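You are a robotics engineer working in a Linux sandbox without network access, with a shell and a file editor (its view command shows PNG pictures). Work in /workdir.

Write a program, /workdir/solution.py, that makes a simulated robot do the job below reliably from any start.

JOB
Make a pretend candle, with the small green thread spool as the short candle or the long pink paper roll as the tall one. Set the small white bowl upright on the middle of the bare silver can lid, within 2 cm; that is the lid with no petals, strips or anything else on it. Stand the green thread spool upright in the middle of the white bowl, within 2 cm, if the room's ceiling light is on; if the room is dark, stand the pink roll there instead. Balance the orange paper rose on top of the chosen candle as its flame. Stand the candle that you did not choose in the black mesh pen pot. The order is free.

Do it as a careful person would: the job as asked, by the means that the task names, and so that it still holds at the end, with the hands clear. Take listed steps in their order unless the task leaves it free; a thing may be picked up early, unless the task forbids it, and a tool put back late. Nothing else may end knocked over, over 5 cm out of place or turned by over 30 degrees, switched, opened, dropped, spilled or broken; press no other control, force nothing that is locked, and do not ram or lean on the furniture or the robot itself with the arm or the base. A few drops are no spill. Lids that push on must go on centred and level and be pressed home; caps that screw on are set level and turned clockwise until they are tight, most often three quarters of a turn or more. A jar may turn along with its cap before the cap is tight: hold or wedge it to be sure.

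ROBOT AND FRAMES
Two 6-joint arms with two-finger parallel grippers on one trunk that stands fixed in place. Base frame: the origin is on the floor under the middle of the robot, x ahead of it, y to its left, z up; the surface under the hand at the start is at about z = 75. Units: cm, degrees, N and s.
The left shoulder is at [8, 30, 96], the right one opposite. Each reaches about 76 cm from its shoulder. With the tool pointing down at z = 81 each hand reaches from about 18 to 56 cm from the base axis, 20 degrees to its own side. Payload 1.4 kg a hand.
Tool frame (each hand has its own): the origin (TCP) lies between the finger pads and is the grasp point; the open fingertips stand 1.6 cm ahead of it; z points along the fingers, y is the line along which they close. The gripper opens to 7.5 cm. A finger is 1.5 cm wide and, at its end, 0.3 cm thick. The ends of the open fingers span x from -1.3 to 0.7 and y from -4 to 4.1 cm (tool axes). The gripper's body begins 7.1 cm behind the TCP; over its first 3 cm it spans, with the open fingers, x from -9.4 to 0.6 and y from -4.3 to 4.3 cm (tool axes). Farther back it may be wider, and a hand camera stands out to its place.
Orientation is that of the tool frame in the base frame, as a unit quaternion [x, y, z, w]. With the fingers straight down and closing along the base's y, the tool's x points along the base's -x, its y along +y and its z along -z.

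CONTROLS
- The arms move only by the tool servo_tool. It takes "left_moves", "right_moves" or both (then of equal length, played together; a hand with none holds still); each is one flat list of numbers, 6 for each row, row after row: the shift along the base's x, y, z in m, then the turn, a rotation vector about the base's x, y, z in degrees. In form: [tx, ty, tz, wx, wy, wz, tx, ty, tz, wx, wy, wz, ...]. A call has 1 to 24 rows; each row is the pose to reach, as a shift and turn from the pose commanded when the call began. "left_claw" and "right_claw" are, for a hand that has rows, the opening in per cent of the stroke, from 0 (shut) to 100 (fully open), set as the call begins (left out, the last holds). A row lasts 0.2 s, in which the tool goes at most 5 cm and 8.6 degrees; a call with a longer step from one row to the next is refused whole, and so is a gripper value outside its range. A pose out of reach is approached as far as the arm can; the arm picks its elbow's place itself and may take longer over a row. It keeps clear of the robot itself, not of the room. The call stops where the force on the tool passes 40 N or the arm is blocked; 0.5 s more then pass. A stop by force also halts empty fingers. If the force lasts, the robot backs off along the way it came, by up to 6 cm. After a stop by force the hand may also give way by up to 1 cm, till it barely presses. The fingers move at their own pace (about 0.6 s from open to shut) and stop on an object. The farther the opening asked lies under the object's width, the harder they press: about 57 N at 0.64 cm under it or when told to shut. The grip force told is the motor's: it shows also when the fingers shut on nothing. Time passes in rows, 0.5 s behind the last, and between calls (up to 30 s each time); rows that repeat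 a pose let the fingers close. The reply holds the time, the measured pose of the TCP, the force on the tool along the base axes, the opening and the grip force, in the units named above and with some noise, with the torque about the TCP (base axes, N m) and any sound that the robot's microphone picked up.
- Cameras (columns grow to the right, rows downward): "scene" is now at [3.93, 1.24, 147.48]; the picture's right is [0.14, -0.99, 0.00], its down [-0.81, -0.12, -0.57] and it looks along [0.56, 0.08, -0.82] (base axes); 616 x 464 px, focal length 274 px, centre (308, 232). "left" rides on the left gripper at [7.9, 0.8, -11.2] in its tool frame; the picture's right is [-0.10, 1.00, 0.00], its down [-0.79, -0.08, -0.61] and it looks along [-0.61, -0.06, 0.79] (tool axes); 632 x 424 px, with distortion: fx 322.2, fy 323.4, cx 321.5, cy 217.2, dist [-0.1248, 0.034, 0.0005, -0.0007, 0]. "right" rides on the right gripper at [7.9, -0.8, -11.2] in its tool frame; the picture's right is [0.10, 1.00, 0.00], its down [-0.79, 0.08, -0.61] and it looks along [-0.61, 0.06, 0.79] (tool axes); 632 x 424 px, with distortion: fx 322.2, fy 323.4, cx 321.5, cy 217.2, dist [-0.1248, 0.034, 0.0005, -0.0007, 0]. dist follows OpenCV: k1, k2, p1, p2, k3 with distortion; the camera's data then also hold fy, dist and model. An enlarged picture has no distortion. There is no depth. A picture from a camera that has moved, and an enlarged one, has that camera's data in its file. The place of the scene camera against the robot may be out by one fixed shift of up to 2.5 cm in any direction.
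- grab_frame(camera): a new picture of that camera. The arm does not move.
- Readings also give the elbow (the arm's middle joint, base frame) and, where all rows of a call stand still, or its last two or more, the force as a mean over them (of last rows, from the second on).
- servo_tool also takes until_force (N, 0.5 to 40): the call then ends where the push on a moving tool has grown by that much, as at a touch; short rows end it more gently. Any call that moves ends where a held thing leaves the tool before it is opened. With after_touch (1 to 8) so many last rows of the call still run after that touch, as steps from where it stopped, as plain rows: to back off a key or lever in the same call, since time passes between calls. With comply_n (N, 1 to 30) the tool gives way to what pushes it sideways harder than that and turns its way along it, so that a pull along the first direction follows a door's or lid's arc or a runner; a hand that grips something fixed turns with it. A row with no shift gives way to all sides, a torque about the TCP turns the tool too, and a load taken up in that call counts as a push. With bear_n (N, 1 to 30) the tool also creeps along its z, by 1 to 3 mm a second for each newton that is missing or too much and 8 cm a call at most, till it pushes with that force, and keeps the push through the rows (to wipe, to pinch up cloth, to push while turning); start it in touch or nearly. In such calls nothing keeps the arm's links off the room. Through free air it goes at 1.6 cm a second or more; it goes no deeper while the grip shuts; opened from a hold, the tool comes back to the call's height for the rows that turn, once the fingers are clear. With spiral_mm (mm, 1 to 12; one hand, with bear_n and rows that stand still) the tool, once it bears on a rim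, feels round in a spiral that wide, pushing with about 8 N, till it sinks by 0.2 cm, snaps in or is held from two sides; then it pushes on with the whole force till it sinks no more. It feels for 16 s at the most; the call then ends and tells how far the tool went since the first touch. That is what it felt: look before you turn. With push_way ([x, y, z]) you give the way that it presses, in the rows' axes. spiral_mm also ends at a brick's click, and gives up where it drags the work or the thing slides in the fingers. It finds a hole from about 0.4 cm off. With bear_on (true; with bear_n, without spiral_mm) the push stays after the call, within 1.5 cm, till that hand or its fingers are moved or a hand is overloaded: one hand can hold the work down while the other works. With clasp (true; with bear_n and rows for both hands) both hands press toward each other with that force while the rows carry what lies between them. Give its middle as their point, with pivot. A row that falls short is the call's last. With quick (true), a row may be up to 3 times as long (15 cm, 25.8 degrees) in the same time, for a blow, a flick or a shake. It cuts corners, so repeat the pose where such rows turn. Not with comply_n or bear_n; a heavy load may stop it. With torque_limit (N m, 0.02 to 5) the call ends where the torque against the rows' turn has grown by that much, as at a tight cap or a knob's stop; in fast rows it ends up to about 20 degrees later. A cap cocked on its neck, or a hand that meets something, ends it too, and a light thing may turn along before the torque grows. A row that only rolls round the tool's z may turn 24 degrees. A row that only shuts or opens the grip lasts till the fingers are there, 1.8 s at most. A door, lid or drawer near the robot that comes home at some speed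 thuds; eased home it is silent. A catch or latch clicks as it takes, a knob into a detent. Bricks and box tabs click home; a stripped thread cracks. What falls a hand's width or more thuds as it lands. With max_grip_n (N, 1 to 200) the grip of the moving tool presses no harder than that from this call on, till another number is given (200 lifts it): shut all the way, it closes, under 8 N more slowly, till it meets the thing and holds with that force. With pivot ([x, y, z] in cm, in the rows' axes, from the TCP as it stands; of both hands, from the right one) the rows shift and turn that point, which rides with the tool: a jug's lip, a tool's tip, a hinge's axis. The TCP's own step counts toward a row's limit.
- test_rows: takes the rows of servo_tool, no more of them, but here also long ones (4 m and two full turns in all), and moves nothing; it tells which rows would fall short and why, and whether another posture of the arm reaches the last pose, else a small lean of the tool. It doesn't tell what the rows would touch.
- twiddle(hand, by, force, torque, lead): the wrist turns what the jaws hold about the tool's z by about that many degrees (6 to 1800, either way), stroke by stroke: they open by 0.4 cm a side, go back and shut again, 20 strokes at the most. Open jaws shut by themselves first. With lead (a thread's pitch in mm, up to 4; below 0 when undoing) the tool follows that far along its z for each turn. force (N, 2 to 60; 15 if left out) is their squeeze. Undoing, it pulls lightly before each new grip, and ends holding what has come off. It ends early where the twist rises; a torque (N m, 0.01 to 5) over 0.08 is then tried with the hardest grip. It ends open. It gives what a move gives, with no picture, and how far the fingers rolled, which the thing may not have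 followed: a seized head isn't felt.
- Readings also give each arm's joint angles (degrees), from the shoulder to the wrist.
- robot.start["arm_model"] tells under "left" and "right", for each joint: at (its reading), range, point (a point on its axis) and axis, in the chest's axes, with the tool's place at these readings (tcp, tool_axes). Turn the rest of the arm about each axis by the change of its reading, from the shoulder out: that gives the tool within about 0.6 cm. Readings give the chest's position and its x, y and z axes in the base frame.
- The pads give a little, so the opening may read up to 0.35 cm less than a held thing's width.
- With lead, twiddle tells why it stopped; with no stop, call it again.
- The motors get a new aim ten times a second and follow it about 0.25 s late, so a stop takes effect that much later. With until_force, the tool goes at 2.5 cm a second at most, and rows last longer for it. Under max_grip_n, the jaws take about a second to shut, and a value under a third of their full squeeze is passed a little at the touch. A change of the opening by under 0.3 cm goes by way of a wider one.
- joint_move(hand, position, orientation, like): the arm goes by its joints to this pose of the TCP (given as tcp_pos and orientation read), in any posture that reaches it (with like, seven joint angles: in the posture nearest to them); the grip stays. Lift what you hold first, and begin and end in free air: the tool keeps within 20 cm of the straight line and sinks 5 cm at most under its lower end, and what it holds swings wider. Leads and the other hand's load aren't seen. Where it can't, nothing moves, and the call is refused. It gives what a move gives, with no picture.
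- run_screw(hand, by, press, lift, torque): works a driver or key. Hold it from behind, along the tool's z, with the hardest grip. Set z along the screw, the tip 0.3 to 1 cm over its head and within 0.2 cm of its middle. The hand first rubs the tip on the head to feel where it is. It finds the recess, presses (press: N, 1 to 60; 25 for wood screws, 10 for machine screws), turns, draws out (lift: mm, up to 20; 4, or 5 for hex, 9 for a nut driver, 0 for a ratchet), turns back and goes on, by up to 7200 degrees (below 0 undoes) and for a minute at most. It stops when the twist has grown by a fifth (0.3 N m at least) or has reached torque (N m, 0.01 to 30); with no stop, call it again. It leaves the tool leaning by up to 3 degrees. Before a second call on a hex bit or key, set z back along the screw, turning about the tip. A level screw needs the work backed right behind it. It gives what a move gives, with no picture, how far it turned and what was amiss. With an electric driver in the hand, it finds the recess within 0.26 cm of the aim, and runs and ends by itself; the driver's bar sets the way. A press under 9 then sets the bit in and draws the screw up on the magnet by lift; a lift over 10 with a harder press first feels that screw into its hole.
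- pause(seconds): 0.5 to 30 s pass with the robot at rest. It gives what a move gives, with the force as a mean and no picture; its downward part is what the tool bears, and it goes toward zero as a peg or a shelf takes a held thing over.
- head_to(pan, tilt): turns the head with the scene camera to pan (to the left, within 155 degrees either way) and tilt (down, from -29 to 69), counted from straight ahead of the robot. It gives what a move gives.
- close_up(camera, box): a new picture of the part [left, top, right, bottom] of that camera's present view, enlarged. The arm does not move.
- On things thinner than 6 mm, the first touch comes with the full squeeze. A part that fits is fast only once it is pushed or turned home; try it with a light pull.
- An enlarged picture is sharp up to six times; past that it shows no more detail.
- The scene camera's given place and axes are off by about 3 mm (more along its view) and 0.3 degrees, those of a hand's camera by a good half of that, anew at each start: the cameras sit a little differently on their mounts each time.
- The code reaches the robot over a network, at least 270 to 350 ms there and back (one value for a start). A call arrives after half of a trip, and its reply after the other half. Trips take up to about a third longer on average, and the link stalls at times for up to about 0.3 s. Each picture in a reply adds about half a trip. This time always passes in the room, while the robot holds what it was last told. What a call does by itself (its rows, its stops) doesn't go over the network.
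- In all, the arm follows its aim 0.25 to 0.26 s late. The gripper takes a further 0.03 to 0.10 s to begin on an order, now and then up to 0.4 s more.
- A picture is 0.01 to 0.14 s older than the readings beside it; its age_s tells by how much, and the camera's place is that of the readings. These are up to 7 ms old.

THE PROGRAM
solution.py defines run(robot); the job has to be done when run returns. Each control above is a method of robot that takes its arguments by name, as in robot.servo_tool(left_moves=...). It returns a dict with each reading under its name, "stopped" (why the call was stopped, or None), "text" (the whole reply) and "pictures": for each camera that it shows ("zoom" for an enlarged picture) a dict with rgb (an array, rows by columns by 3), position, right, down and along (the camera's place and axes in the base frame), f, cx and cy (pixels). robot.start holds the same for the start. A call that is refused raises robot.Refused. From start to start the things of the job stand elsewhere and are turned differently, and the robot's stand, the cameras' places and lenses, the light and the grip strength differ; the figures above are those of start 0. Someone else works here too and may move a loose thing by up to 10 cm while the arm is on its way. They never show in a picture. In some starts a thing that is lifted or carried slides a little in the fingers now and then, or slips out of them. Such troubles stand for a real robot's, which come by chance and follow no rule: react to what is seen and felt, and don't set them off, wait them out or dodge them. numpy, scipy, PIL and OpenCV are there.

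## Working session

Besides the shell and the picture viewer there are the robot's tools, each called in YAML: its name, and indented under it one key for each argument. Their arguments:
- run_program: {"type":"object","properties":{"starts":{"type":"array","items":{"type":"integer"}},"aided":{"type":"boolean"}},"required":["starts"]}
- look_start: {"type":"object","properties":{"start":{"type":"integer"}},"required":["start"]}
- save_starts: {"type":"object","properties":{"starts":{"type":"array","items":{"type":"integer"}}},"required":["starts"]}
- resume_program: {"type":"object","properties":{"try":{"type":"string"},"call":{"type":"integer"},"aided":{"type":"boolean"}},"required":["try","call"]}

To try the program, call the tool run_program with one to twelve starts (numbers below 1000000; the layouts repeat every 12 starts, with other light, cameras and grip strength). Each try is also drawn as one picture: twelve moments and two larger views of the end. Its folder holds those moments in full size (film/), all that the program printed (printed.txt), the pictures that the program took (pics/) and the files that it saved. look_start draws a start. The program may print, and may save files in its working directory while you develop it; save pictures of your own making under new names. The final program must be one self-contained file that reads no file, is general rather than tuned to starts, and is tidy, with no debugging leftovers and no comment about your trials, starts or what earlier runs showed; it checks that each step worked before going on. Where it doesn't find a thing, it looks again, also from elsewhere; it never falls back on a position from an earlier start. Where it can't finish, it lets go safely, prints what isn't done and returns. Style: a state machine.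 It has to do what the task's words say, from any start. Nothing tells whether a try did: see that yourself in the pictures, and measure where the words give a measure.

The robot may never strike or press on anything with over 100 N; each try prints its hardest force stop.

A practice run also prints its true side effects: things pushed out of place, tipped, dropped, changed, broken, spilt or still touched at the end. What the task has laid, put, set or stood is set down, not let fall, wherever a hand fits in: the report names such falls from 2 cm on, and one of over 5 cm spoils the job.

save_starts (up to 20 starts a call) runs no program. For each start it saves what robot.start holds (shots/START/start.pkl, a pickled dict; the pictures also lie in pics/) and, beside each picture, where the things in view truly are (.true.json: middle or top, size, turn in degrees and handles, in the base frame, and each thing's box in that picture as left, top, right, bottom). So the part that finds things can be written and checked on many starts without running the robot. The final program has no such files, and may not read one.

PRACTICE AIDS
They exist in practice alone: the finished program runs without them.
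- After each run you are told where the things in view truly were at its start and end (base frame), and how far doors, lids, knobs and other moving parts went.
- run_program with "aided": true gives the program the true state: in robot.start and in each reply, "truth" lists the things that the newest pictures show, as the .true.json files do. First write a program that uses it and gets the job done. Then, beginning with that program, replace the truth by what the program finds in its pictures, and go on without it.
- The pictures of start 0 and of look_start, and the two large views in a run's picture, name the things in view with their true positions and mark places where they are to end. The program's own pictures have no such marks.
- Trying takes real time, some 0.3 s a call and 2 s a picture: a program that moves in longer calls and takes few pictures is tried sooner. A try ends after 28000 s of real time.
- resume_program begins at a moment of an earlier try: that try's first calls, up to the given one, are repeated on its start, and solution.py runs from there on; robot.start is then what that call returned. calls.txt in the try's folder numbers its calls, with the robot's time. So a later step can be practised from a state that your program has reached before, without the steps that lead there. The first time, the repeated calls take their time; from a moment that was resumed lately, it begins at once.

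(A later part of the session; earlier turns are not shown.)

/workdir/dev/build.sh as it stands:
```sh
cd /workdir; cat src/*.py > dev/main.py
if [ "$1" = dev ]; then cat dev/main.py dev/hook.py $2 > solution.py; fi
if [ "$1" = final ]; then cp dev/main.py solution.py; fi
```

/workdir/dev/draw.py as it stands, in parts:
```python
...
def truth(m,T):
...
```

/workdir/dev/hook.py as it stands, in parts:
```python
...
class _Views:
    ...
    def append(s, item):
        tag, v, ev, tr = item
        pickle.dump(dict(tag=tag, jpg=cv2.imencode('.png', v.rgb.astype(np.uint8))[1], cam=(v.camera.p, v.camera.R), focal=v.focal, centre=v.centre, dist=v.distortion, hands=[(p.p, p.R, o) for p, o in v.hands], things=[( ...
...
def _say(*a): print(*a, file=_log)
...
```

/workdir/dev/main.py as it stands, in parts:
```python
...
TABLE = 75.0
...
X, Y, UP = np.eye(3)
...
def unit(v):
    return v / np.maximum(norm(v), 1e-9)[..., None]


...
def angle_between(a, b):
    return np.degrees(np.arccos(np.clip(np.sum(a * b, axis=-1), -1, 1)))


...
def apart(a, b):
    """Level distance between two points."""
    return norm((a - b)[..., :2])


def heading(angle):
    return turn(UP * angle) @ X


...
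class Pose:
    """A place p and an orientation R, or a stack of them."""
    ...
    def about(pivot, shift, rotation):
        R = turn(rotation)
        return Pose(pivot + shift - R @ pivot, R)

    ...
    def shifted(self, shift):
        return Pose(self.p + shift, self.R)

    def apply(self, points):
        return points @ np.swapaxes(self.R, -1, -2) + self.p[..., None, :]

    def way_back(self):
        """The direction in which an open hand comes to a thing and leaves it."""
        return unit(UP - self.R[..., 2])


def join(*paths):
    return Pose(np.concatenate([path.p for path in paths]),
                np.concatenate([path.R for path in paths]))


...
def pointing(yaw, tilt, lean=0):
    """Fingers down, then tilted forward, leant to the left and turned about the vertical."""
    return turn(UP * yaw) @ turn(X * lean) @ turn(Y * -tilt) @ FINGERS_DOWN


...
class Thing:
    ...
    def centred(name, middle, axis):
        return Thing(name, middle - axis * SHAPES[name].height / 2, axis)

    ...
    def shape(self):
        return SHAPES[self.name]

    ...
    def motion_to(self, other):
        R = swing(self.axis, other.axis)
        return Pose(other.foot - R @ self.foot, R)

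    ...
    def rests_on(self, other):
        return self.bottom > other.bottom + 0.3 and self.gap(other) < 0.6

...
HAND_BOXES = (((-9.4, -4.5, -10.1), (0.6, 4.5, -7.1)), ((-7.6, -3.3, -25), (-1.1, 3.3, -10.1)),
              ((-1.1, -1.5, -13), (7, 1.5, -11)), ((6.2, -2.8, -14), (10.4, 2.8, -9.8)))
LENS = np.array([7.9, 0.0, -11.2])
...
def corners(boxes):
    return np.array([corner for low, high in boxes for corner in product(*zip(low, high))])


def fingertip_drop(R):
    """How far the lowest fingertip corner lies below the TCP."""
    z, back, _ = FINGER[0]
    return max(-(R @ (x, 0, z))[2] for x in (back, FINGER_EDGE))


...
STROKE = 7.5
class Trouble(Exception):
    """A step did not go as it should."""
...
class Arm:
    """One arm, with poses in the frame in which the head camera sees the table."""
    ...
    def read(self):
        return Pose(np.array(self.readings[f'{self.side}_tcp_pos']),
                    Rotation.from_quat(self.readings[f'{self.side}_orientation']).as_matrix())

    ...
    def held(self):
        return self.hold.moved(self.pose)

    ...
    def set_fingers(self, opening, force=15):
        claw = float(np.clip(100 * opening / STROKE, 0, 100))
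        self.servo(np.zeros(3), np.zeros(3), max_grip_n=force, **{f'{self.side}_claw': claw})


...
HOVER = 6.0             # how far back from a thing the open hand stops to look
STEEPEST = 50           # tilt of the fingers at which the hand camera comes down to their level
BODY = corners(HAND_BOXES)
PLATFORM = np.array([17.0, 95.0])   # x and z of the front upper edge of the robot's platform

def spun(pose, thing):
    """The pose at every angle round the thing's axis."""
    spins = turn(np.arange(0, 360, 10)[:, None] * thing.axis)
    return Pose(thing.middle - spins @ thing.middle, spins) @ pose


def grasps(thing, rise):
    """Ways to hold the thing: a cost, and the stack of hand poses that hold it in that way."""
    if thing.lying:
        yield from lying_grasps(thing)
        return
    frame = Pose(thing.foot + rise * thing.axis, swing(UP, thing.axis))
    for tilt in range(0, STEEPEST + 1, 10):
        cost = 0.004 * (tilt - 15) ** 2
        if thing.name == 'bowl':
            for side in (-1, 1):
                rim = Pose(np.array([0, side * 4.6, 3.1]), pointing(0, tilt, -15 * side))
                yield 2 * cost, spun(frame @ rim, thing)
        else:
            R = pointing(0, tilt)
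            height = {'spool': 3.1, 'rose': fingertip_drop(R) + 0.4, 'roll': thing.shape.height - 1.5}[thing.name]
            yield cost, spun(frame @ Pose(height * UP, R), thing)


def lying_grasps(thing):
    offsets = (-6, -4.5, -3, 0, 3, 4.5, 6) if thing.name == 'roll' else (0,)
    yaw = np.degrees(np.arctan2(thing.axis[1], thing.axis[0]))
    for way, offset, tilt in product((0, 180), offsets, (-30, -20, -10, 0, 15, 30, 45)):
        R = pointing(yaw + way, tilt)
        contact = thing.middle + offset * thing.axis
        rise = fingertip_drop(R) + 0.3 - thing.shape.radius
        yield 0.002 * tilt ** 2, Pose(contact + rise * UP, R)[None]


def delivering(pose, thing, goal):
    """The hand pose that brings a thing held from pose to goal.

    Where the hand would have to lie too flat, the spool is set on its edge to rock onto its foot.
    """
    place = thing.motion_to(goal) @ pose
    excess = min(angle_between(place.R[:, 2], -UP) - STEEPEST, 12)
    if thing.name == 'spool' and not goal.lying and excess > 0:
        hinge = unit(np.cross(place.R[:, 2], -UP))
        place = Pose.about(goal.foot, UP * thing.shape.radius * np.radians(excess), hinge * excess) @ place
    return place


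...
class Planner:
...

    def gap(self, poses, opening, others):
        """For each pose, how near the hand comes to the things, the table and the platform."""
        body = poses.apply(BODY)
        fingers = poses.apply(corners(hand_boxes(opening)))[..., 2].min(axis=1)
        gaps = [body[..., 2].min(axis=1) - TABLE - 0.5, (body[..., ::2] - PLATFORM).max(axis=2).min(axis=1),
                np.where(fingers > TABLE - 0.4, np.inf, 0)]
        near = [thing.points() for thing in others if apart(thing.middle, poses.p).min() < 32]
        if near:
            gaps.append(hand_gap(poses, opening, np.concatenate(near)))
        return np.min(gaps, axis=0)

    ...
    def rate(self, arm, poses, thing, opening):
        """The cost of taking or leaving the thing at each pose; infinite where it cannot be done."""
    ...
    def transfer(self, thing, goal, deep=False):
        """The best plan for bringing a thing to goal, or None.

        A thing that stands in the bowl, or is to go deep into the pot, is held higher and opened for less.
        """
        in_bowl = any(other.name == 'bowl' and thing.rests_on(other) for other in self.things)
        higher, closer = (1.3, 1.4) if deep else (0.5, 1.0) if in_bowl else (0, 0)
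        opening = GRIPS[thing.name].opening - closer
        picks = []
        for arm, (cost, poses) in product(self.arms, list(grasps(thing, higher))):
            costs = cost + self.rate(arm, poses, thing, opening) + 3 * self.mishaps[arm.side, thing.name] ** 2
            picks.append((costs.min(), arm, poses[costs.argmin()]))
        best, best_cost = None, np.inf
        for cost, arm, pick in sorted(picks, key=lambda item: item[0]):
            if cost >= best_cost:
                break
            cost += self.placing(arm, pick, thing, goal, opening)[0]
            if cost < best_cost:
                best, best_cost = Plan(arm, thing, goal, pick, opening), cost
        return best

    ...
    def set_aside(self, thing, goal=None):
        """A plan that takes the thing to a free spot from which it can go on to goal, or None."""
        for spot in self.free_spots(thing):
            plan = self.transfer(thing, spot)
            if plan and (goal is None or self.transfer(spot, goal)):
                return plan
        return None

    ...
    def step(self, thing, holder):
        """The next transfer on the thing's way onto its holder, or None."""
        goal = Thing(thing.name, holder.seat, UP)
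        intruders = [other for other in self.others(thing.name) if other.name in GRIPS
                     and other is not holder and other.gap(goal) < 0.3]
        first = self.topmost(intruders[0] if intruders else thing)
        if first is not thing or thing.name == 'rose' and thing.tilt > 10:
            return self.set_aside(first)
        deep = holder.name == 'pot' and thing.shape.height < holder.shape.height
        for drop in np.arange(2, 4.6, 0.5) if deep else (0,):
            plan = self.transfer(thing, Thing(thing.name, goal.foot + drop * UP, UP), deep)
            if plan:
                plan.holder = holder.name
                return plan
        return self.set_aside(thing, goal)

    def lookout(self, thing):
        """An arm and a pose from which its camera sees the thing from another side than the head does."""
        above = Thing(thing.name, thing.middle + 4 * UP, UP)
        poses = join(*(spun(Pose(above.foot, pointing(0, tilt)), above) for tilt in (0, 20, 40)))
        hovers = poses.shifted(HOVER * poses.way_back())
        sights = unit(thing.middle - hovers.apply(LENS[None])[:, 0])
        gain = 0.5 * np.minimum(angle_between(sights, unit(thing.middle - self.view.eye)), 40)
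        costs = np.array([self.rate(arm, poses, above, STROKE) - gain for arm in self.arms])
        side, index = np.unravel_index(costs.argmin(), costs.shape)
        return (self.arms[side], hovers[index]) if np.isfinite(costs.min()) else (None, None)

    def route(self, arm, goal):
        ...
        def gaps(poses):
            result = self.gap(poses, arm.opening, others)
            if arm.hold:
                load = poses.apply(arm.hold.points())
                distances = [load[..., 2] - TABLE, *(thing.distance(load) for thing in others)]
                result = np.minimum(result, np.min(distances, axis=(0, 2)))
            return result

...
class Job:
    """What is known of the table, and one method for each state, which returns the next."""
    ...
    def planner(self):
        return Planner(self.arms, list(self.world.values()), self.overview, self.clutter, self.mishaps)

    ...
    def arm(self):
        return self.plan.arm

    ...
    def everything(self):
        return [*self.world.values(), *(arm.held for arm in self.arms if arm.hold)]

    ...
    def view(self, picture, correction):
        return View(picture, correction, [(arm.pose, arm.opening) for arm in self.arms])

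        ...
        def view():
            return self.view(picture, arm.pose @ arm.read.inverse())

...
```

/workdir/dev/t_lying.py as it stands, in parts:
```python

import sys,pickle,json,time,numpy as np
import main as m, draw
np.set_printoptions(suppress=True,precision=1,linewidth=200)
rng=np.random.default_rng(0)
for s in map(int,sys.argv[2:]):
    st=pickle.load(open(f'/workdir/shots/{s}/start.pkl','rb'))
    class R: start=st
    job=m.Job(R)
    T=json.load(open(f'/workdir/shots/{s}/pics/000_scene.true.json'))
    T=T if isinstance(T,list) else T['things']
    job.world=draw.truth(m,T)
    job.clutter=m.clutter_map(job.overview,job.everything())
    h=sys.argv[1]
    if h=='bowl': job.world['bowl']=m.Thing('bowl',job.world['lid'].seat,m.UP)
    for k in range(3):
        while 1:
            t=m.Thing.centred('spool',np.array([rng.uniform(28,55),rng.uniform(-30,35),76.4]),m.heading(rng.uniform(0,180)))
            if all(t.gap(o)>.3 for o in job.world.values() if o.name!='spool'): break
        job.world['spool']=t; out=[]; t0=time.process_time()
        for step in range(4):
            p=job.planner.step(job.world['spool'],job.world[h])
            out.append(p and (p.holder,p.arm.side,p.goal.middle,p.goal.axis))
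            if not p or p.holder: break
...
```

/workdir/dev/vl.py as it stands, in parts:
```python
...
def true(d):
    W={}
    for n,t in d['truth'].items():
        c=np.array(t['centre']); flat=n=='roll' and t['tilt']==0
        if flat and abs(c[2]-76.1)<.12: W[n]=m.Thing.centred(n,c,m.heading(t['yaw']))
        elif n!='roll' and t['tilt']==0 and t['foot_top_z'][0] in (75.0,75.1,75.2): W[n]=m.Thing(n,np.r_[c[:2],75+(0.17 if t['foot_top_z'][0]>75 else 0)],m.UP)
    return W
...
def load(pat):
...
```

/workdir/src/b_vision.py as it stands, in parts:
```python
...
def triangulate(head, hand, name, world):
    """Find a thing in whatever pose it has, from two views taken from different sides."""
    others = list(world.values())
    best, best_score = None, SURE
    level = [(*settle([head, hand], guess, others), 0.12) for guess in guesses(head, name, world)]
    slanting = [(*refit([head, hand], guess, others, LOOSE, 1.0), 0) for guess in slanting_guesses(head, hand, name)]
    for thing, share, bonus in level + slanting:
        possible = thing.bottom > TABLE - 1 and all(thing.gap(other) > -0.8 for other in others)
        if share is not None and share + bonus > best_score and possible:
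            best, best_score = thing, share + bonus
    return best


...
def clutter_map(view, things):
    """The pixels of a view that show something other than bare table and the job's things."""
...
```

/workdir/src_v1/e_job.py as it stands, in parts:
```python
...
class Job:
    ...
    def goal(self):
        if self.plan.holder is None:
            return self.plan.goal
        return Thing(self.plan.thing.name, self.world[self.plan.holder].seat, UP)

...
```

View /tmp/m.png

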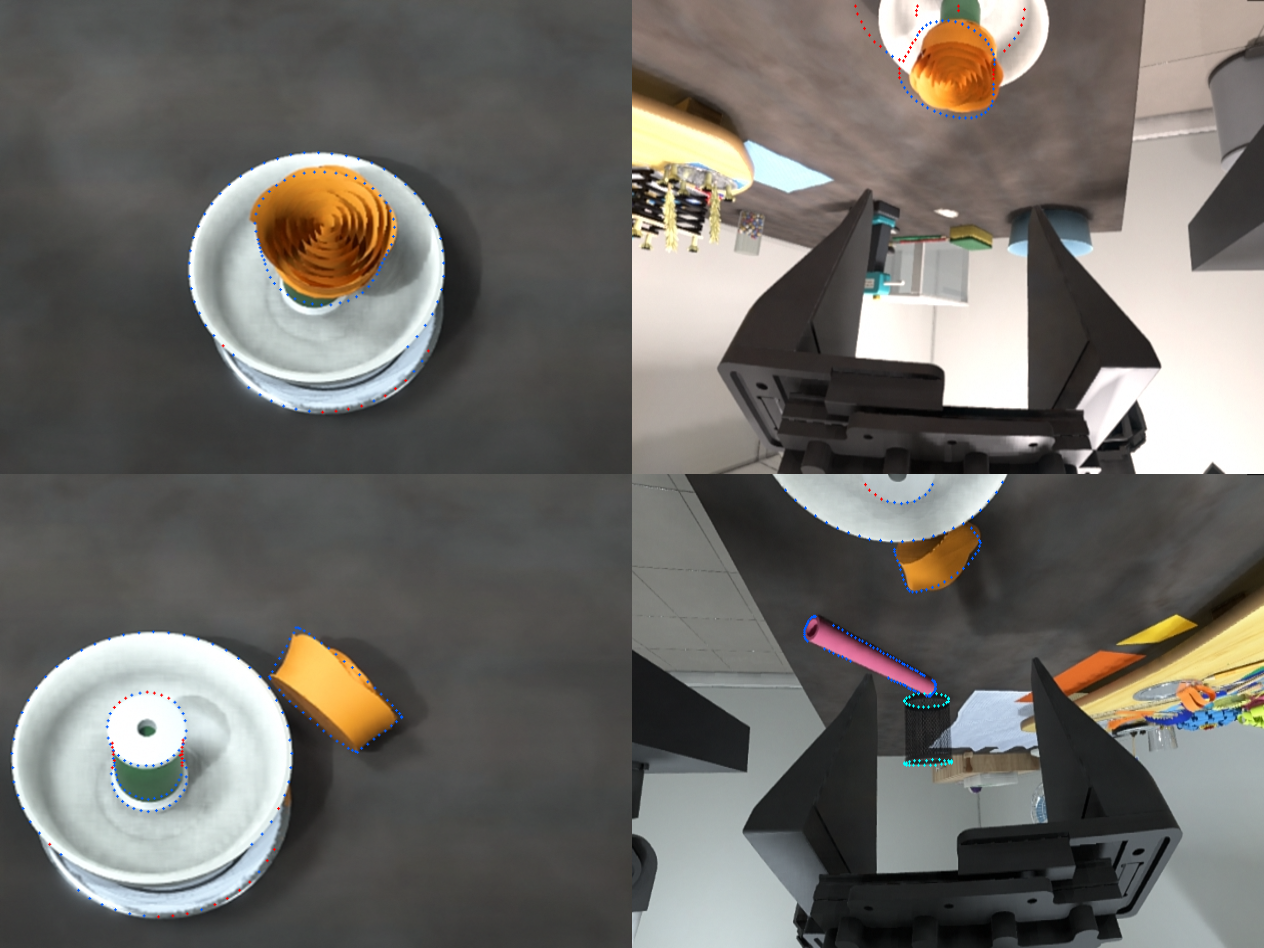

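```bash
cd /workdir && cp solution.py dev/final_v1.py && rm -rf src_v3 && cp -r src src_v3 && python3 - <<'EOF'
def sub(p,a,b):
    s=open(p).read(); assert s.count(a)==1,(p,a,s.count(a)); open(p,'w').write(s.replace(a,b))
sub('src/a_geometry.py',"return self.bottom > other.bottom + 0.3 and self.gap(other) < 0.6","return self.bottom > max(other.bottom, TABLE) + 0.3 and self.gap(other) < 0.6")
sub('src/b_vision.py','''        possible = thing.bottom > TABLE - 1 and all(thing.gap(other) > -0.8 for other in others)
''','''        gaps = {'table': thing.bottom - TABLE, **{other.name: thing.gap(other) for other in others}}
        propped = any(gaps.get(prop, np.inf) < 1 for prop in ('table', 'bowl', 'pot'))
        possible = min(gaps.values()) > -0.9 and (propped or bonus > 0)
''')
sub('src/d_planner.py','''    if thing.lying:
        yield from lying_grasps(thing)
        return
''','''    if thing.name != 'bowl' and thing.tilt > 45:
        yield from lying_grasps(thing)
        return
''')
sub('src/d_planner.py',"rise = fingertip_drop(R) + 0.3 - thing.shape.radius","rise = fingertip_drop(R) + 0.3 - min(thing.shape.radius, 1.4)")
sub('src/d_planner.py','''    Where the hand would have to lie too flat, the spool is set on its edge to rock onto its foot.
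    """
    place = thing.motion_to(goal) @ pose
    excess = min(angle_between(place.R[:, 2], -UP) - STEEPEST, 12)
    if thing.name == 'spool' and not goal.lying and excess > 0:
        hinge = unit(np.cross(place.R[:, 2], -UP))
        place = Pose.about(goal.foot, UP * thing.shape.radius * np.radians(excess), hinge * excess) @ place
''','''    Where the hand would have to lie too flat, a squat thing is set on its edge to rock onto its foot.
    """
    place = thing.motion_to(goal) @ pose
    on_table = goal.foot[2] < TABLE + 0.1
    flattest, most = (STEEPEST, 12) if thing.name == 'spool' else (35, 35 * (thing.name == 'rose' and on_table))
    excess = min(angle_between(place.R[:, 2], -UP) - flattest, most)
    if not goal.lying and excess > 0:
        hinge = unit(np.cross(place.R[:, 2], -UP))
        lift = thing.shape.radius * np.sin(np.radians(excess))
        place = Pose.about(goal.foot, lift * UP, hinge * excess) @ place
''')
sub('src/d_planner.py','''        in_bowl = any(other.name == 'bowl' and thing.rests_on(other) for other in self.things)
        higher, closer = (1.3, 1.4) if deep else (0.5, 1.0) if in_bowl else (0, 0)
''','''        higher, closer = (1.3, 1.4) if deep else (0.5, 1.0) if self.in_bowl(thing) else (0, 0)
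''')
sub('src/d_planner.py','''    def gap(self, poses, opening, others):
''','''    def in_bowl(self, thing):
        return any(other.name == 'bowl' and thing.rests_on(other) for other in self.things)

    def gap(self, poses, opening, others):
''')
sub('src/d_planner.py','''                     and other is not holder and other.gap(goal) < 0.3]
''','''                     and other is not holder and (other.gap(goal) < 0.3 or other.rests_on(holder))]
''')
sub('src/d_planner.py','''            return self.set_aside(first)
''','''            wedged = self.in_bowl(first) and self.in_bowl(holder)
            return self.set_aside(first) or (self.set_aside(holder) if wedged else None)
''')
sub('src/d_planner.py','''        above = Thing(thing.name, thing.middle + 4 * UP, UP)
        poses = join(*(spun(Pose(above.foot, pointing(0, tilt)), above) for tilt in (0, 20, 40)))
        hovers = poses.shifted(HOVER * poses.way_back())
        sights = unit(thing.middle - hovers.apply(LENS[None])[:, 0])
        gain = 0.5 * np.minimum(angle_between(sights, unit(thing.middle - self.view.eye)), 40)
        costs = np.array([self.rate(arm, poses, above, STROKE) - gain for arm in self.arms])
        side, index = np.unravel_index(costs.argmin(), costs.shape)
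        return (self.arms[side], hovers[index]) if np.isfinite(costs.min()) else (None, None)
''','''        target = Thing.centred(thing.name, thing.middle, UP)
        turns = [pointing(0, tilt) for tilt in (0, 20, 40)]
        poses = join(*(spun(Pose(thing.middle - R @ IN_FULL_VIEW, R), target) for R in turns))
        sights = unit(thing.middle - poses.apply(LENS[None])[:, 0])
        gain = 0.5 * np.minimum(angle_between(sights, unit(thing.middle - self.view.eye)), 40)
        costs = np.array([self.rate(arm, poses, target, STROKE) - gain for arm in self.arms])
        side, index = np.unravel_index(costs.argmin(), costs.shape)
        return (self.arms[side], poses[index]) if np.isfinite(costs.min()) else (None, None)
''')
sub('src/d_planner.py','''BODY = corners(HAND_BOXES)
''','''IN_FULL_VIEW = np.array([-1.5, 0, 11])      # where a hand camera sees a thing and all round it, in tool axes
BODY = corners(HAND_BOXES)
''')
open('dev/slip.py','w').write('''
# ---- practice faults: a slip at a random moment of a carry; the thing depends on the start number
import os
_start = int(os.getcwd().rsplit('start', 1)[1]); _rng = np.random.default_rng(_start)
_who = ['rose', 'rose', 'rose', 'rose', 'rose', 'rose', 'spool', 'spool', 'bowl', 'roll'][_start // 1000 % 10]
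_left = [_rng.uniform(3, 11) if _who != 'roll' else _rng.uniform(3, 20)]
print('SLIP', _who, round(_left[0], 1))
_sv = Arm.servo
def _s(self, shifts, rotations, **o):
    if _left and self.hold and self.hold.name == _who and not o:
        a, b = np.atleast_2d(shifts), np.atleast_2d(rotations); job = _job[0]
        near = _who == 'rose' and _start // 1000 % 10 < 4
        if near:
            d = apart(self.held.foot + a - 0, job.plan.goal.foot); n = np.flatnonzero(d < (_left[0] - 2) * 0.8)
            n = n[0] + 1 if len(n) else 99
        else:
            n = int(_left[0] / 0.2) + 1; _left[0] -= 0.2 * len(a) + 0.5; n = max(n, 1)
        if n <= len(a):
            _left.clear(); _sv(self, a[:n], b[:n]); _say('  FAULT slip at', self.held.foot, 'goal', job.plan.goal.foot)
            self.set_fingers(self.opening + 2); raise Trouble('injected drop')
    _sv(self, shifts, rotations, **o)
Arm.servo = _s
_init = Job.__init__
def _i(self, robot):
    _init(self, robot)
    if _who != 'roll': self.holders = {k: v for k, v in self.holders.items() if k != 'roll'}
Job.__init__ = _i
''')
open('dev/t_side.py','w').write('''
import sys,pickle,json,time,numpy as np
import main as m, draw
np.set_printoptions(suppress=True,precision=1,linewidth=200)
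rng=np.random.default_rng(1)
for s in map(int,sys.argv[1:]):
    st=pickle.load(open(f'/workdir/shots/{s}/start.pkl','rb'))
    class R: start=st
    job=m.Job(R)
    T=json.load(open(f'/workdir/shots/{s}/pics/000_scene.true.json'))
    job.world=draw.truth(m,T if isinstance(T,list) else T['things'])
    job.clutter=m.clutter_map(job.overview,job.everything())
    W=job.world; W['bowl']=m.Thing('bowl',W['lid'].seat,m.UP); W['spool']=m.Thing('spool',W['bowl'].seat,m.UP)
    out=[]
    for r,z,tilt,way in((7,77.4,65,0),(7,77.4,80,180),(7.6,77.5,80,90),(13,77.5,80,None),(2.9,78.9,75,180),(2.9,78.9,80,0)):
        a=rng.uniform(-140,-40); yaw=a+(rng.uniform(0,360) if way is None else way)
        ax=m.heading(yaw)*np.sin(np.radians(tilt))+m.UP*np.cos(np.radians(tilt))
        W['rose']=m.Thing.centred('rose',np.append((W['bowl'].foot+r*m.heading(a))[:2],z),ax)
        t0=time.process_time(); p=job.planner.step(W['rose'],W['spool'])
        out.append((p and p.thing.name+' '+p.arm.side[0],round(time.process_time()-t0),job.planner.lookout(W['rose'])[0] is not None))
    print(s,out,flush=True)
''')
EOF
sh dev/build.sh; cd dev; (python3 t_side.py 0 1 2 3 4 5 > /tmp/a.txt &  python3 t_side.py 6 7 8 9 10 11 > /tmp/b.txt; wait); cat /tmp/a.txt /tmp/b.txt | grep -v room; python3 t_replay.py | grep -e '->'
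```

```text
0 [('rose r', 0, True), ('rose l', 0, True), (None, 4, True), (None, 1, True), ('spool l', 4, True), (None, 7, True)]
1 [('rose r', 0, True), ('rose l', 1, True), (None, 5, True), (None, 1, True), ('spool r', 3, True), (None, 6, True)]
2 [('rose r', 0, True), (None, 5, True), (None, 4, True), ('rose r', 0, True), ('spool r', 2, True), ('spool r', 3, True)]
3 [('rose l', 0, True), ('rose l', 1, True), (None, 3, True), ('rose l', 0, True), ('spool r', 2, True), ('spool l', 3, True)]
4 [('rose l', 0, True), ('rose l', 0, True), (None, 3, True), ('rose l', 0, True), (None, 6, True), ('spool l', 2, True)]
5 [(None, 1, True), ('rose l', 1, True), (None, 1, True), ('rose r', 0, True), ('spool l', 2, True), (None, 6, True)]
6 [('rose l', 0, True), ('rose l', 0, True), (None, 6, True), (None, 2, True), ('spool l', 5, True), (None, 8, True)]
7 [('rose l', 0, True), ('rose l', 0, True), (None, 4, True), ('rose r', 0, True), ('spool r', 6, True), ('spool r', 6, True)]
8 [('rose l', 0, True), ('rose l', 0, True), (None, 4, True), ('rose r', 0, True), ('spool r', 4, True), ('spool r', 4, True)]
9 [('rose l', 0, True), ('rose l', 1, True), (None, 5, True), ('rose r', 0, True), ('spool r', 3, True), ('spool r', 6, True)]
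10 [('rose l', 0, True), ('rose l', 0, True), (None, 2, True), ('rose r', 0, True), (None, 6, True), ('spool r', 4, True)]
11 [('rose l', 0, True), ('rose l', 1, True), (None, 3, True), ('rose l', 0, True), ('spool r', 3, True), ('spool r', 4, True)]
-> (array([36.66,  1.57, 81.35]), array([0., 0., 1.]))
-> (array([39.99, -4.69, 77.42]), array([ 0.61, -0.64,  0.47]))
```

```bash
cd /workdir && sh dev/build.sh dev dev/slip.py && python3 -c "
for s in (70000,71001,72002,73003,80008,81009,82014,83015): print(s,s%12,s//1000%10)"
```

```text
70000 4 0
71001 9 1
72002 2 2
73003 7 3
80008 4 0
81009 9 1
82014 6 2
83015 11 3
```

run_program:
  starts: [70000,71001,72002,73003,80008,81009,82014,83015]
  aided: true

```text
start 70000: the program ran to its end; ended at 297 s after 165 calls; force stops 0; side effects: none; picture: runs/023_start70000/film.png
truly, at the start (base frame, cm): bowl middle [44.4, 28.9, 76.9], turned 146.0 degrees; bare can lid middle [47.4, 14.2, 75.1], turned 102.0 degrees; thread spool middle [28.4, 11.4, 77.1], turned 156.0 degrees; bead bowl top [44.4, 28.9, 75.7], turned 146.0 degrees; paper rose middle [48.1, -3.8, 76.2], turned -116.0 degrees; paper roll middle [32.8, -5.7, 76.1], turned 33.0 degrees; pen pot middle [43.1, -23.0, 79.9], turned 17.0 degrees; water bowl middle [39.0, 56.0, 77.8], turned -90.0 degrees; glue gun switch middle [67.0, 39.5, 90.7], slid to 0.0 (shut 0.0, open 1.2); paper sheet middle [67.0, -27.0, 75.1]; glue gun middle [72.1, 40.4, 83.8], turned 10.0 degrees; battery pack middle [70.0, 40.0, 76.1], turned 10.0 degrees; sponge middle [57.5, 60.0, 76.6]; paper scrap middle [72.4, 15.0, 79.0]; paper sheet middle [68.3, -9.9, 75.0]; wiping cloth middle [74.9, 20.3, 75.1]
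truly, at the end (base frame, cm): bowl middle [47.6, 14.2, 77.0], turned 112.0 degrees; bare can lid middle [47.4, 14.2, 75.1], turned 102.0 degrees; thread spool middle [47.9, 14.3, 78.0], turned 176.0 degrees; bead bowl top [47.6, 14.2, 75.9], turned 112.0 degrees; paper rose middle [47.7, 14.0, 81.3], turned -129.0 degrees; paper roll middle [32.8, -5.7, 76.1], turned 33.0 degrees; pen pot middle [43.1, -23.0, 79.9], turned 17.0 degrees; water bowl middle [39.0, 56.0, 77.8], turned -90.0 degrees; hot glue stick middle [63.1, 38.8, 88.4], slid to 0.0 (shut 0.0, open 4.4); sponge middle [57.5, 60.0, 76.6]
truly, parts that move: glue gun switch slides from 0 (shut) to 12 (open) mm: 0 at the start, 0 to 0 on the way, 0 at the end; hot glue stick slides from 0 (shut) to 44 (open) mm: 0 at the start, 0 to 0 on the way, 0 at the end
SLIP rose 5.6
The room is lit, so the spool is the candle.
Moving the bowl to the lid with the left hand.
Moving the spool to the bowl with the left hand.
Moving the rose to the spool with the left hand.
Trouble while in CARRY: injected drop
Taking a closer look at the rose.
Moving the rose to the spool with the right hand.
The candle is made and the spare one stands in the pen pot.

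start 71001: the program ran to its end; ended at 360 s after 203 calls; force stops 0; side effects: none; picture: runs/023_start71001/film.png
truly, at the start (base frame, cm): bowl middle [46.5, 16.2, 76.9], turned -21.0 degrees; bare can lid middle [35.6, 1.4, 75.1], turned 127.0 degrees; thread spool middle [26.5, 16.8, 77.1], turned -121.0 degrees; bead bowl top [46.5, 16.2, 75.7], turned -21.0 degrees; paper rose middle [49.3, -5.5, 76.2], turned 56.0 degrees; paper roll middle [36.7, -25.6, 76.1], turned -47.0 degrees; pen pot middle [45.1, -43.1, 79.9], turned -116.0 degrees; hot glue stick middle [63.1, 33.8, 88.4], slid to 0.0 (shut 0.0, open 4.4); water bowl middle [39.0, 51.0, 77.8], turned -90.0 degrees; paper sheet middle [67.0, -32.0, 75.1]; glue gun middle [72.1, 35.4, 83.8], turned 10.0 degrees; sponge middle [57.5, 55.0, 76.6]; battery pack middle [70.0, 35.0, 76.1], turned 10.0 degrees; paper sheet middle [68.3, -14.9, 75.0]; can lid with two petals middle [76.0, -21.9, 79.1], turned -90.0 degrees; paper scrap middle [72.4, 10.0, 79.0]
truly, at the end (base frame, cm): bowl middle [36.0, 1.3, 77.0], turned -61.0 degrees; bare can lid middle [35.6, 1.4, 75.1], turned 127.0 degrees; thread spool middle [36.0, 1.7, 78.0], turned -131.0 degrees; bead bowl top [36.0, 1.3, 75.9], turned -61.0 degrees; paper rose middle [35.8, 1.6, 81.3], turned -1.0 degrees; paper roll middle [36.7, -25.6, 76.1], turned -47.0 degrees; pen pot middle [45.1, -43.1, 79.9], turned -116.0 degrees; water bowl middle [39.0, 51.0, 77.8], turned -90.0 degrees; sponge middle [57.5, 55.0, 76.6]
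truly, parts that move: hot glue stick slides from 0 (shut) to 44 (open) mm: 0 at the start, 0 to 0 on the way, 0 at the end
SLIP rose 5.4
The room is lit, so the spool is the candle.
Moving the bowl to the lid with the left hand.
Moving the spool to the bowl with the right hand.
Moving the rose to the spool with the right hand.
Trouble while in GRASP: the rose is not in the fingers
Taking a closer look at the rose.
Moving the rose to the spool with the left hand.
Trouble while in CARRY: injected drop
Taking a closer look at the rose.
Moving the rose to the spool with the left hand.
The candle is made and the spare one stands in the pen pot.

start 72002: the program ran to its end; ended at 406 s after 232 calls; force stops 0; side effects: none; picture: runs/023_start72002/film.png
truly, at the start (base frame, cm): bowl middle [54.5, 8.5, 76.9], turned 9.0 degrees; bare can lid middle [49.1, -4.3, 75.1], turned 26.0 degrees; thread spool middle [44.6, 15.0, 77.1], turned -62.0 degrees; bead bowl top [54.5, 8.5, 75.7], turned 9.0 degrees; paper rose middle [48.5, -19.8, 76.2], turned -83.0 degrees; paper roll middle [32.2, -6.0, 76.1], turned 80.0 degrees; pen pot middle [45.2, -37.1, 79.9], turned 23.0 degrees; water bowl middle [44.0, 51.0, 77.8], turned -90.0 degrees; hot glue stick middle [68.1, 33.8, 88.4], slid to 0.0 (shut 0.0, open 4.4); paper sheet middle [72.0, -32.0, 75.1]; glue gun middle [77.1, 35.4, 83.8], turned 10.0 degrees; sponge middle [62.5, 55.0, 76.6]; battery pack middle [75.0, 35.0, 76.1], turned 10.0 degrees; paper sheet middle [73.3, -14.9, 75.0]; can lid with two petals middle [81.0, -21.9, 79.1], turned -90.0 degrees; paper scrap middle [77.4, 10.0, 79.0]
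truly, at the end (base frame, cm): bowl middle [49.8, -4.6, 77.0], turned 5.0 degrees; bare can lid middle [49.1, -4.3, 75.1], turned 26.0 degrees; thread spool middle [50.1, -4.8, 78.0], turned -82.0 degrees; bead bowl top [49.8, -4.6, 75.9], turned 5.0 degrees; paper rose middle [50.0, -4.8, 81.3], turned -4.0 degrees; paper roll middle [32.2, -6.0, 76.1], turned 80.0 degrees; pen pot middle [45.2, -37.1, 79.9], turned 23.0 degrees; water bowl middle [44.0, 51.0, 77.8], turned -90.0 degrees
truly, parts that move: hot glue stick slides from 0 (shut) to 44 (open) mm: 0 at the start, 0 to 0 on the way, 0 at the end; glue gun switch slides from 0 (shut) to 12 (open) mm: 0 at the start, 0 to 0 on the way, 0 at the end
SLIP rose 9.8
The room is lit, so the spool is the candle.
Moving the bowl to the lid with the left hand.
Moving the spool to the bowl with the left hand.
Moving the rose to the spool with the right hand.
Trouble while in APPROACH: the rose is not where it was
Taking a closer look at the rose.
Moving the rose to the spool with the right hand.
Trouble while in CARRY: injected drop
Taking a closer look at the rose.
Moving the rose to a free spot with the right hand.
Moving the rose to the spool with the right hand.
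The candle is made and the spare one stands in the pen pot.

start 73003: the program ran to its end; ended at 466 s after 253 calls; force stops 0; side effects: none; picture: runs/023_start73003/film.png
truly, at the start (base frame, cm): bowl middle [51.2, 8.4, 76.9], turned 164.0 degrees; bare can lid middle [35.0, -3.2, 75.1], turned 97.0 degrees; thread spool middle [38.9, 10.3, 77.1], turned -50.0 degrees; bead bowl top [51.2, 8.4, 75.7], turned 164.0 degrees; paper rose middle [45.6, -7.3, 76.2], turned -64.0 degrees; paper roll middle [34.6, -23.0, 76.1], turned -162.0 degrees; pen pot middle [44.3, -41.2, 79.9], turned -160.0 degrees; hot glue stick middle [63.1, 33.8, 88.4], slid to 0.0 (shut 0.0, open 4.4); water bowl middle [39.0, 51.0, 77.8], turned -90.0 degrees; paper sheet middle [67.0, -32.0, 75.1]; glue gun middle [72.1, 35.4, 83.8], turned 10.0 degrees; sponge middle [57.5, 55.0, 76.6]; battery pack middle [70.0, 35.0, 76.1], turned 10.0 degrees; paper sheet middle [68.3, -14.9, 75.0]; can lid with two petals middle [76.0, -21.9, 79.1], turned -90.0 degrees; paper scrap middle [72.4, 10.0, 79.0]
truly, at the end (base frame, cm): bowl middle [35.3, -3.4, 77.0], turned 135.0 degrees; bare can lid middle [35.0, -3.2, 75.1], turned 97.0 degrees; thread spool middle [35.6, -3.8, 78.0], turned -61.0 degrees; bead bowl top [35.3, -3.4, 75.9], turned 135.0 degrees; paper rose middle [35.6, -4.1, 81.3], turned -121.0 degrees; paper roll middle [34.6, -23.0, 76.1], turned -162.0 degrees; pen pot middle [44.3, -41.2, 79.9], turned -160.0 degrees; water bowl middle [39.0, 51.0, 77.8], turned -90.0 degrees; sponge middle [57.5, 55.0, 76.6]
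truly, parts that move: hot glue stick slides from 0 (shut) to 44 (open) mm: 0 at the start, 0 to 0 on the way, 0 at the end; glue gun switch slides from 0 (shut) to 12 (open) mm: 0 at the start, 0 to 0 on the way, 0 at the end
SLIP rose 7.4
The room is lit, so the spool is the candle.
Moving the bowl to the lid with the left hand.
Moving the spool to the bowl with the left hand.
Moving the rose to the spool with the left hand.
Trouble while in CARRY: injected drop
Taking a closer look at the rose.
Moving the rose to a free spot with the right hand.
Trouble while in APPROACH: the rose is not where it was
Taking a closer look at the rose.
Moving the rose to a free spot with the right hand.
Taking a closer look at the spool.
Moving the rose to the spool with the left hand.
The candle is made and the spare one stands in the pen pot.

start 80008: the program ran to its end; ended at 396 s after 212 calls; force stops 0; side effects: none; picture: runs/023_start80008/film.png
truly, at the start (base frame, cm): bowl middle [44.4, 28.9, 76.9], turned 146.0 degrees; bare can lid middle [47.4, 14.2, 75.1], turned 102.0 degrees; thread spool middle [28.4, 11.4, 77.1], turned 156.0 degrees; bead bowl top [44.4, 28.9, 75.7], turned 146.0 degrees; paper rose middle [48.1, -3.8, 76.2], turned -116.0 degrees; paper roll middle [32.8, -5.7, 76.1], turned 33.0 degrees; pen pot middle [43.1, -23.0, 79.9], turned 17.0 degrees; water bowl middle [39.0, 56.0, 77.8], turned -90.0 degrees; glue gun switch middle [67.0, 39.5, 90.7], slid to 0.0 (shut 0.0, open 1.2); paper sheet middle [67.0, -27.0, 75.1]; glue gun middle [72.1, 40.4, 83.8], turned 10.0 degrees; battery pack middle [70.0, 40.0, 76.1], turned 10.0 degrees; sponge middle [57.5, 60.0, 76.6]; paper scrap middle [72.4, 15.0, 79.0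]; paper sheet middle [68.3, -9.9, 75.0]; wiping cloth middle [74.9, 20.3, 75.1]
truly, at the end (base frame, cm): bowl middle [46.6, 14.7, 77.0], turned 148.0 degrees; bare can lid middle [47.4, 14.2, 75.1], turned 102.0 degrees; thread spool middle [46.9, 14.6, 78.0], turned 177.0 degrees; bead bowl top [46.6, 14.7, 75.9], turned 148.0 degrees; paper rose middle [46.9, 14.8, 81.3], turned -179.0 degrees; paper roll middle [32.8, -5.7, 76.1], turned 33.0 degrees; pen pot middle [43.1, -23.0, 79.9], turned 17.0 degrees; water bowl middle [39.0, 56.0, 77.8], turned -90.0 degrees; hot glue stick middle [63.1, 38.8, 88.4], slid to 0.0 (shut 0.0, open 4.4); sponge middle [57.5, 60.0, 76.6]
truly, parts that move: glue gun switch slides from 0 (shut) to 12 (open) mm: 0 at the start, 0 to 0 on the way, 0 at the end; hot glue stick slides from 0 (shut) to 44 (open) mm: 0 at the start, 0 to 0 on the way, 0 at the end; glue gun trigger slides from 0 (shut) to 10 (open) mm: -0 at the start, -0 to -0 on the way, -0 at the end
SLIP rose 6.7
The room is lit, so the spool is the candle.
Moving the bowl to the lid with the left hand.
Moving the spool to the bowl with the left hand.
Moving the rose to the spool with the left hand.
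Trouble while in CARRY: injected drop
Taking a closer look at the rose.
Moving the rose to a free spot with the right hand.
Trouble while in CARRY: the right arm was stopped: stopped in row 24 (right hand): the held thing left the tool; the commanded pose is now the measured one
Taking a closer look at the rose.
Moving the rose to the spool with the left hand.
The candle is made and the spare one stands in the pen pot.

start 81009: the program ran to its end; ended at 291 s after 170 calls; force stops 0; side effects: orange rose tipped; picture: runs/023_start81009/film.png
truly, at the start (base frame, cm): bowl middle [46.5, 16.2, 76.9], turned -21.0 degrees; bare can lid middle [35.6, 1.4, 75.1], turned 127.0 degrees; thread spool middle [26.5, 16.8, 77.1], turned -121.0 degrees; bead bowl top [46.5, 16.2, 75.7], turned -21.0 degrees; paper rose middle [49.3, -5.5, 76.2], turned 56.0 degrees; paper roll middle [36.7, -25.6, 76.1], turned -47.0 degrees; pen pot middle [45.1, -43.1, 79.9], turned -116.0 degrees; hot glue stick middle [63.1, 33.8, 88.4], slid to 0.0 (shut 0.0, open 4.4); water bowl middle [39.0, 51.0, 77.8], turned -90.0 degrees; paper sheet middle [67.0, -32.0, 75.1]; glue gun middle [72.1, 35.4, 83.8], turned 10.0 degrees; sponge middle [57.5, 55.0, 76.6]; battery pack middle [70.0, 35.0, 76.1], turned 10.0 degrees; paper sheet middle [68.3, -14.9, 75.0]; can lid with two petals middle [76.0, -21.9, 79.1], turned -90.0 degrees; paper scrap middle [72.4, 10.0, 79.0]
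truly, at the end (base frame, cm): bowl middle [36.2, 1.3, 77.0], turned -73.0 degrees; bare can lid middle [35.6, 1.4, 75.1], turned 127.0 degrees; thread spool middle [36.4, 1.4, 78.0], turned -116.0 degrees; bead bowl top [36.2, 1.3, 75.9], turned -73.0 degrees; paper rose middle [36.6, 0.6, 81.3], turned 69.0 degrees; paper roll middle [36.7, -25.6, 76.1], turned -47.0 degrees; pen pot middle [45.1, -43.1, 79.9], turned -116.0 degrees; water bowl middle [39.0, 51.0, 77.8], turned -90.0 degrees; hot glue stick middle [63.1, 33.8, 88.4], slid to 0.0 (shut 0.0, open 4.4); sponge middle [57.5, 55.0, 76.6]
truly, parts that move: hot glue stick slides from 0 (shut) to 44 (open) mm: 0 at the start, 0 to 0 on the way, 0 at the end; glue gun switch slides from 0 (shut) to 12 (open) mm: 0 at the start, 0 to 0 on the way, 0 at the end; glue gun trigger slides from 0 (shut) to 10 (open) mm: -0 at the start, -0 to -0 on the way, -0 at the end
SLIP rose 9.9
The room is lit, so the spool is the candle.
Moving the bowl to the lid with the left hand.
Moving the spool to the bowl with the right hand.
Moving the rose to the spool with the right hand.
Trouble while in CARRY: injected drop
Taking a closer look at the rose.
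Moving the rose to the spool with the left hand.
The candle is made and the spare one stands in the pen pot.

start 82014: the program ran to its end; ended at 331 s after 172 calls; force stops 0; side effects: orange rose tipped; picture: runs/023_start82014/film.png
truly, at the start (base frame, cm): bowl middle [44.0, 26.0, 76.9], turned 133.0 degrees; bare can lid middle [43.9, 11.0, 75.1], turned -98.0 degrees; thread spool middle [30.9, 21.5, 77.1], turned 153.0 degrees; bead bowl top [44.0, 26.0, 75.7], turned 133.0 degrees; paper rose middle [35.8, -20.9, 76.2], turned 117.0 degrees; paper roll middle [27.5, -4.3, 76.1], turned -45.0 degrees; pen pot middle [32.7, -29.9, 79.9], turned 2.0 degrees; hot glue stick middle [58.1, 33.8, 88.4], slid to 0.0 (shut 0.0, open 4.4); glue gun switch middle [62.0, 34.5, 90.7], slid to 0.0 (shut 0.0, open 1.2); water bowl middle [34.0, 51.0, 77.8], turned -90.0 degrees; glue gun middle [67.1, 35.4, 83.8], turned 10.0 degrees; paper sheet middle [62.0, -32.0, 75.1]; battery pack middle [65.0, 35.0, 76.1], turned 10.0 degrees; sponge middle [52.5, 55.0, 76.6]; paper sheet middle [63.3, -14.9, 75.0]; can lid with two petals middle [71.0, -21.9, 79.1], turned -90.0 degrees
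truly, at the end (base frame, cm): bowl middle [44.2, 11.1, 77.0], turned 136.0 degrees; bare can lid middle [43.9, 11.0, 75.1], turned -98.0 degrees; thread spool middle [44.4, 11.4, 78.0], turned 154.0 degrees; bead bowl top [44.2, 11.1, 75.9], turned 136.0 degrees; paper rose middle [44.0, 8.6, 80.3], turned 153.0 degrees; paper roll middle [27.5, -4.3, 76.1], turned -45.0 degrees; pen pot middle [32.7, -29.9, 79.9], turned 2.0 degrees; water bowl middle [34.0, 51.0, 77.8], turned -90.0 degrees; hot glue stick middle [58.1, 33.8, 88.4], slid to 0.0 (shut 0.0, open 4.4); sponge middle [52.5, 55.0, 76.6]; glue gun middle [67.1, 35.4, 83.8], turned 10.0 degrees; paper sheet middle [62.0, -32.0, 75.1]
truly, parts that move: hot glue stick slides from 0 (shut) to 44 (open) mm: 0 at the start, 0 to 0 on the way, 0 at the end; glue gun switch slides from 0 (shut) to 12 (open) mm: 0 at the start, 0 to 0 on the way, 0 at the end; glue gun trigger slides from 0 (shut) to 10 (open) mm: -0 at the start, -0 to -0 on the way, -0 at the end
SLIP rose 4.6
The room is lit, so the spool is the candle.
Moving the bowl to the lid with the left hand.
Moving the spool to the bowl with the right hand.
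Moving the rose to the spool with the left hand.
Trouble while in APPROACH: the rose is not where it was
Taking a closer look at the rose.
Moving the rose to the spool with the left hand.
Trouble while in CARRY: injected drop
Taking a closer look at the rose.
Looking again for: rose
Not done: the rose is not on or in the spool.

start 83015: the program ran to its end; ended at 361 s after 203 calls; force stops 0; side effects: none; picture: runs/023_start83015/film.png
truly, at the start (base frame, cm): bowl middle [42.9, 37.6, 76.9], turned 33.0 degrees; bare can lid middle [37.4, 9.7, 75.1], turned -72.0 degrees; thread spool middle [43.5, 21.6, 77.1], turned -53.0 degrees; bead bowl top [42.9, 37.6, 75.7], turned 33.0 degrees; paper rose middle [43.8, -3.6, 76.2], turned 165.0 degrees; paper roll middle [27.0, -7.0, 76.1], turned -87.0 degrees; pen pot middle [38.0, -18.4, 79.9], turned 75.0 degrees; glue gun switch middle [62.0, 44.5, 90.7], slid to 0.0 (shut 0.0, open 1.2); paper sheet middle [62.0, -22.0, 75.1]; glue gun middle [67.1, 45.4, 83.8], turned 10.0 degrees; paper scrap middle [67.4, 20.0, 79.0]; wiping cloth middle [69.9, 25.3, 75.1]; water bowl middle [34.0, 61.0, 77.8], turned -90.0 degrees; paper scrap middle [69.2, 17.5, 79.0]; tassel stand middle [72.2, 16.7, 83.8], turned -90.0 degrees; ruler middle [73.5, -20.4, 79.1], turned -121.0 degrees
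truly, at the end (base frame, cm): bowl middle [37.3, 9.6, 77.0], turned 18.0 degrees; bare can lid middle [37.4, 9.7, 75.1], turned -72.0 degrees; thread spool middle [37.5, 9.4, 78.0], turned -65.0 degrees; bead bowl top [37.3, 9.6, 75.9], turned 18.0 degrees; paper rose middle [37.3, 9.2, 81.3], turned 158.0 degrees; paper roll middle [27.0, -7.0, 76.1], turned -87.0 degrees; pen pot middle [38.0, -18.4, 79.9], turned 75.0 degrees; water bowl middle [34.0, 61.0, 77.8], turned -90.0 degrees; hot glue stick middle [58.1, 43.8, 88.4], slid to 0.0 (shut 0.0, open 4.4); sponge middle [52.5, 65.0, 76.6]; glue gun middle [67.1, 45.4, 83.8], turned 10.0 degrees
truly, parts that move: glue gun switch slides from 0 (shut) to 12 (open) mm: 0 at the start, 0 to 0 on the way, 0 at the end; hot glue stick slides from 0 (shut) to 44 (open) mm: 0 at the start, 0 to 0 on the way, 0 at the end; glue gun trigger slides from 0 (shut) to 10 (open) mm: -0 at the start, -0 to -0 on the way, -0 at the end
SLIP rose 3.6
The room is lit, so the spool is the candle.
Moving the bowl to the lid with the left hand.
Moving the spool to the bowl with the left hand.
Moving the rose to the spool with the left hand.
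Trouble while in CARRY: injected drop
Taking a closer look at the rose.
Moving the rose to a free spot with the right hand.
Moving the rose to the spool with the right hand.
The candle is made and the spare one stands in the pen pot.
```

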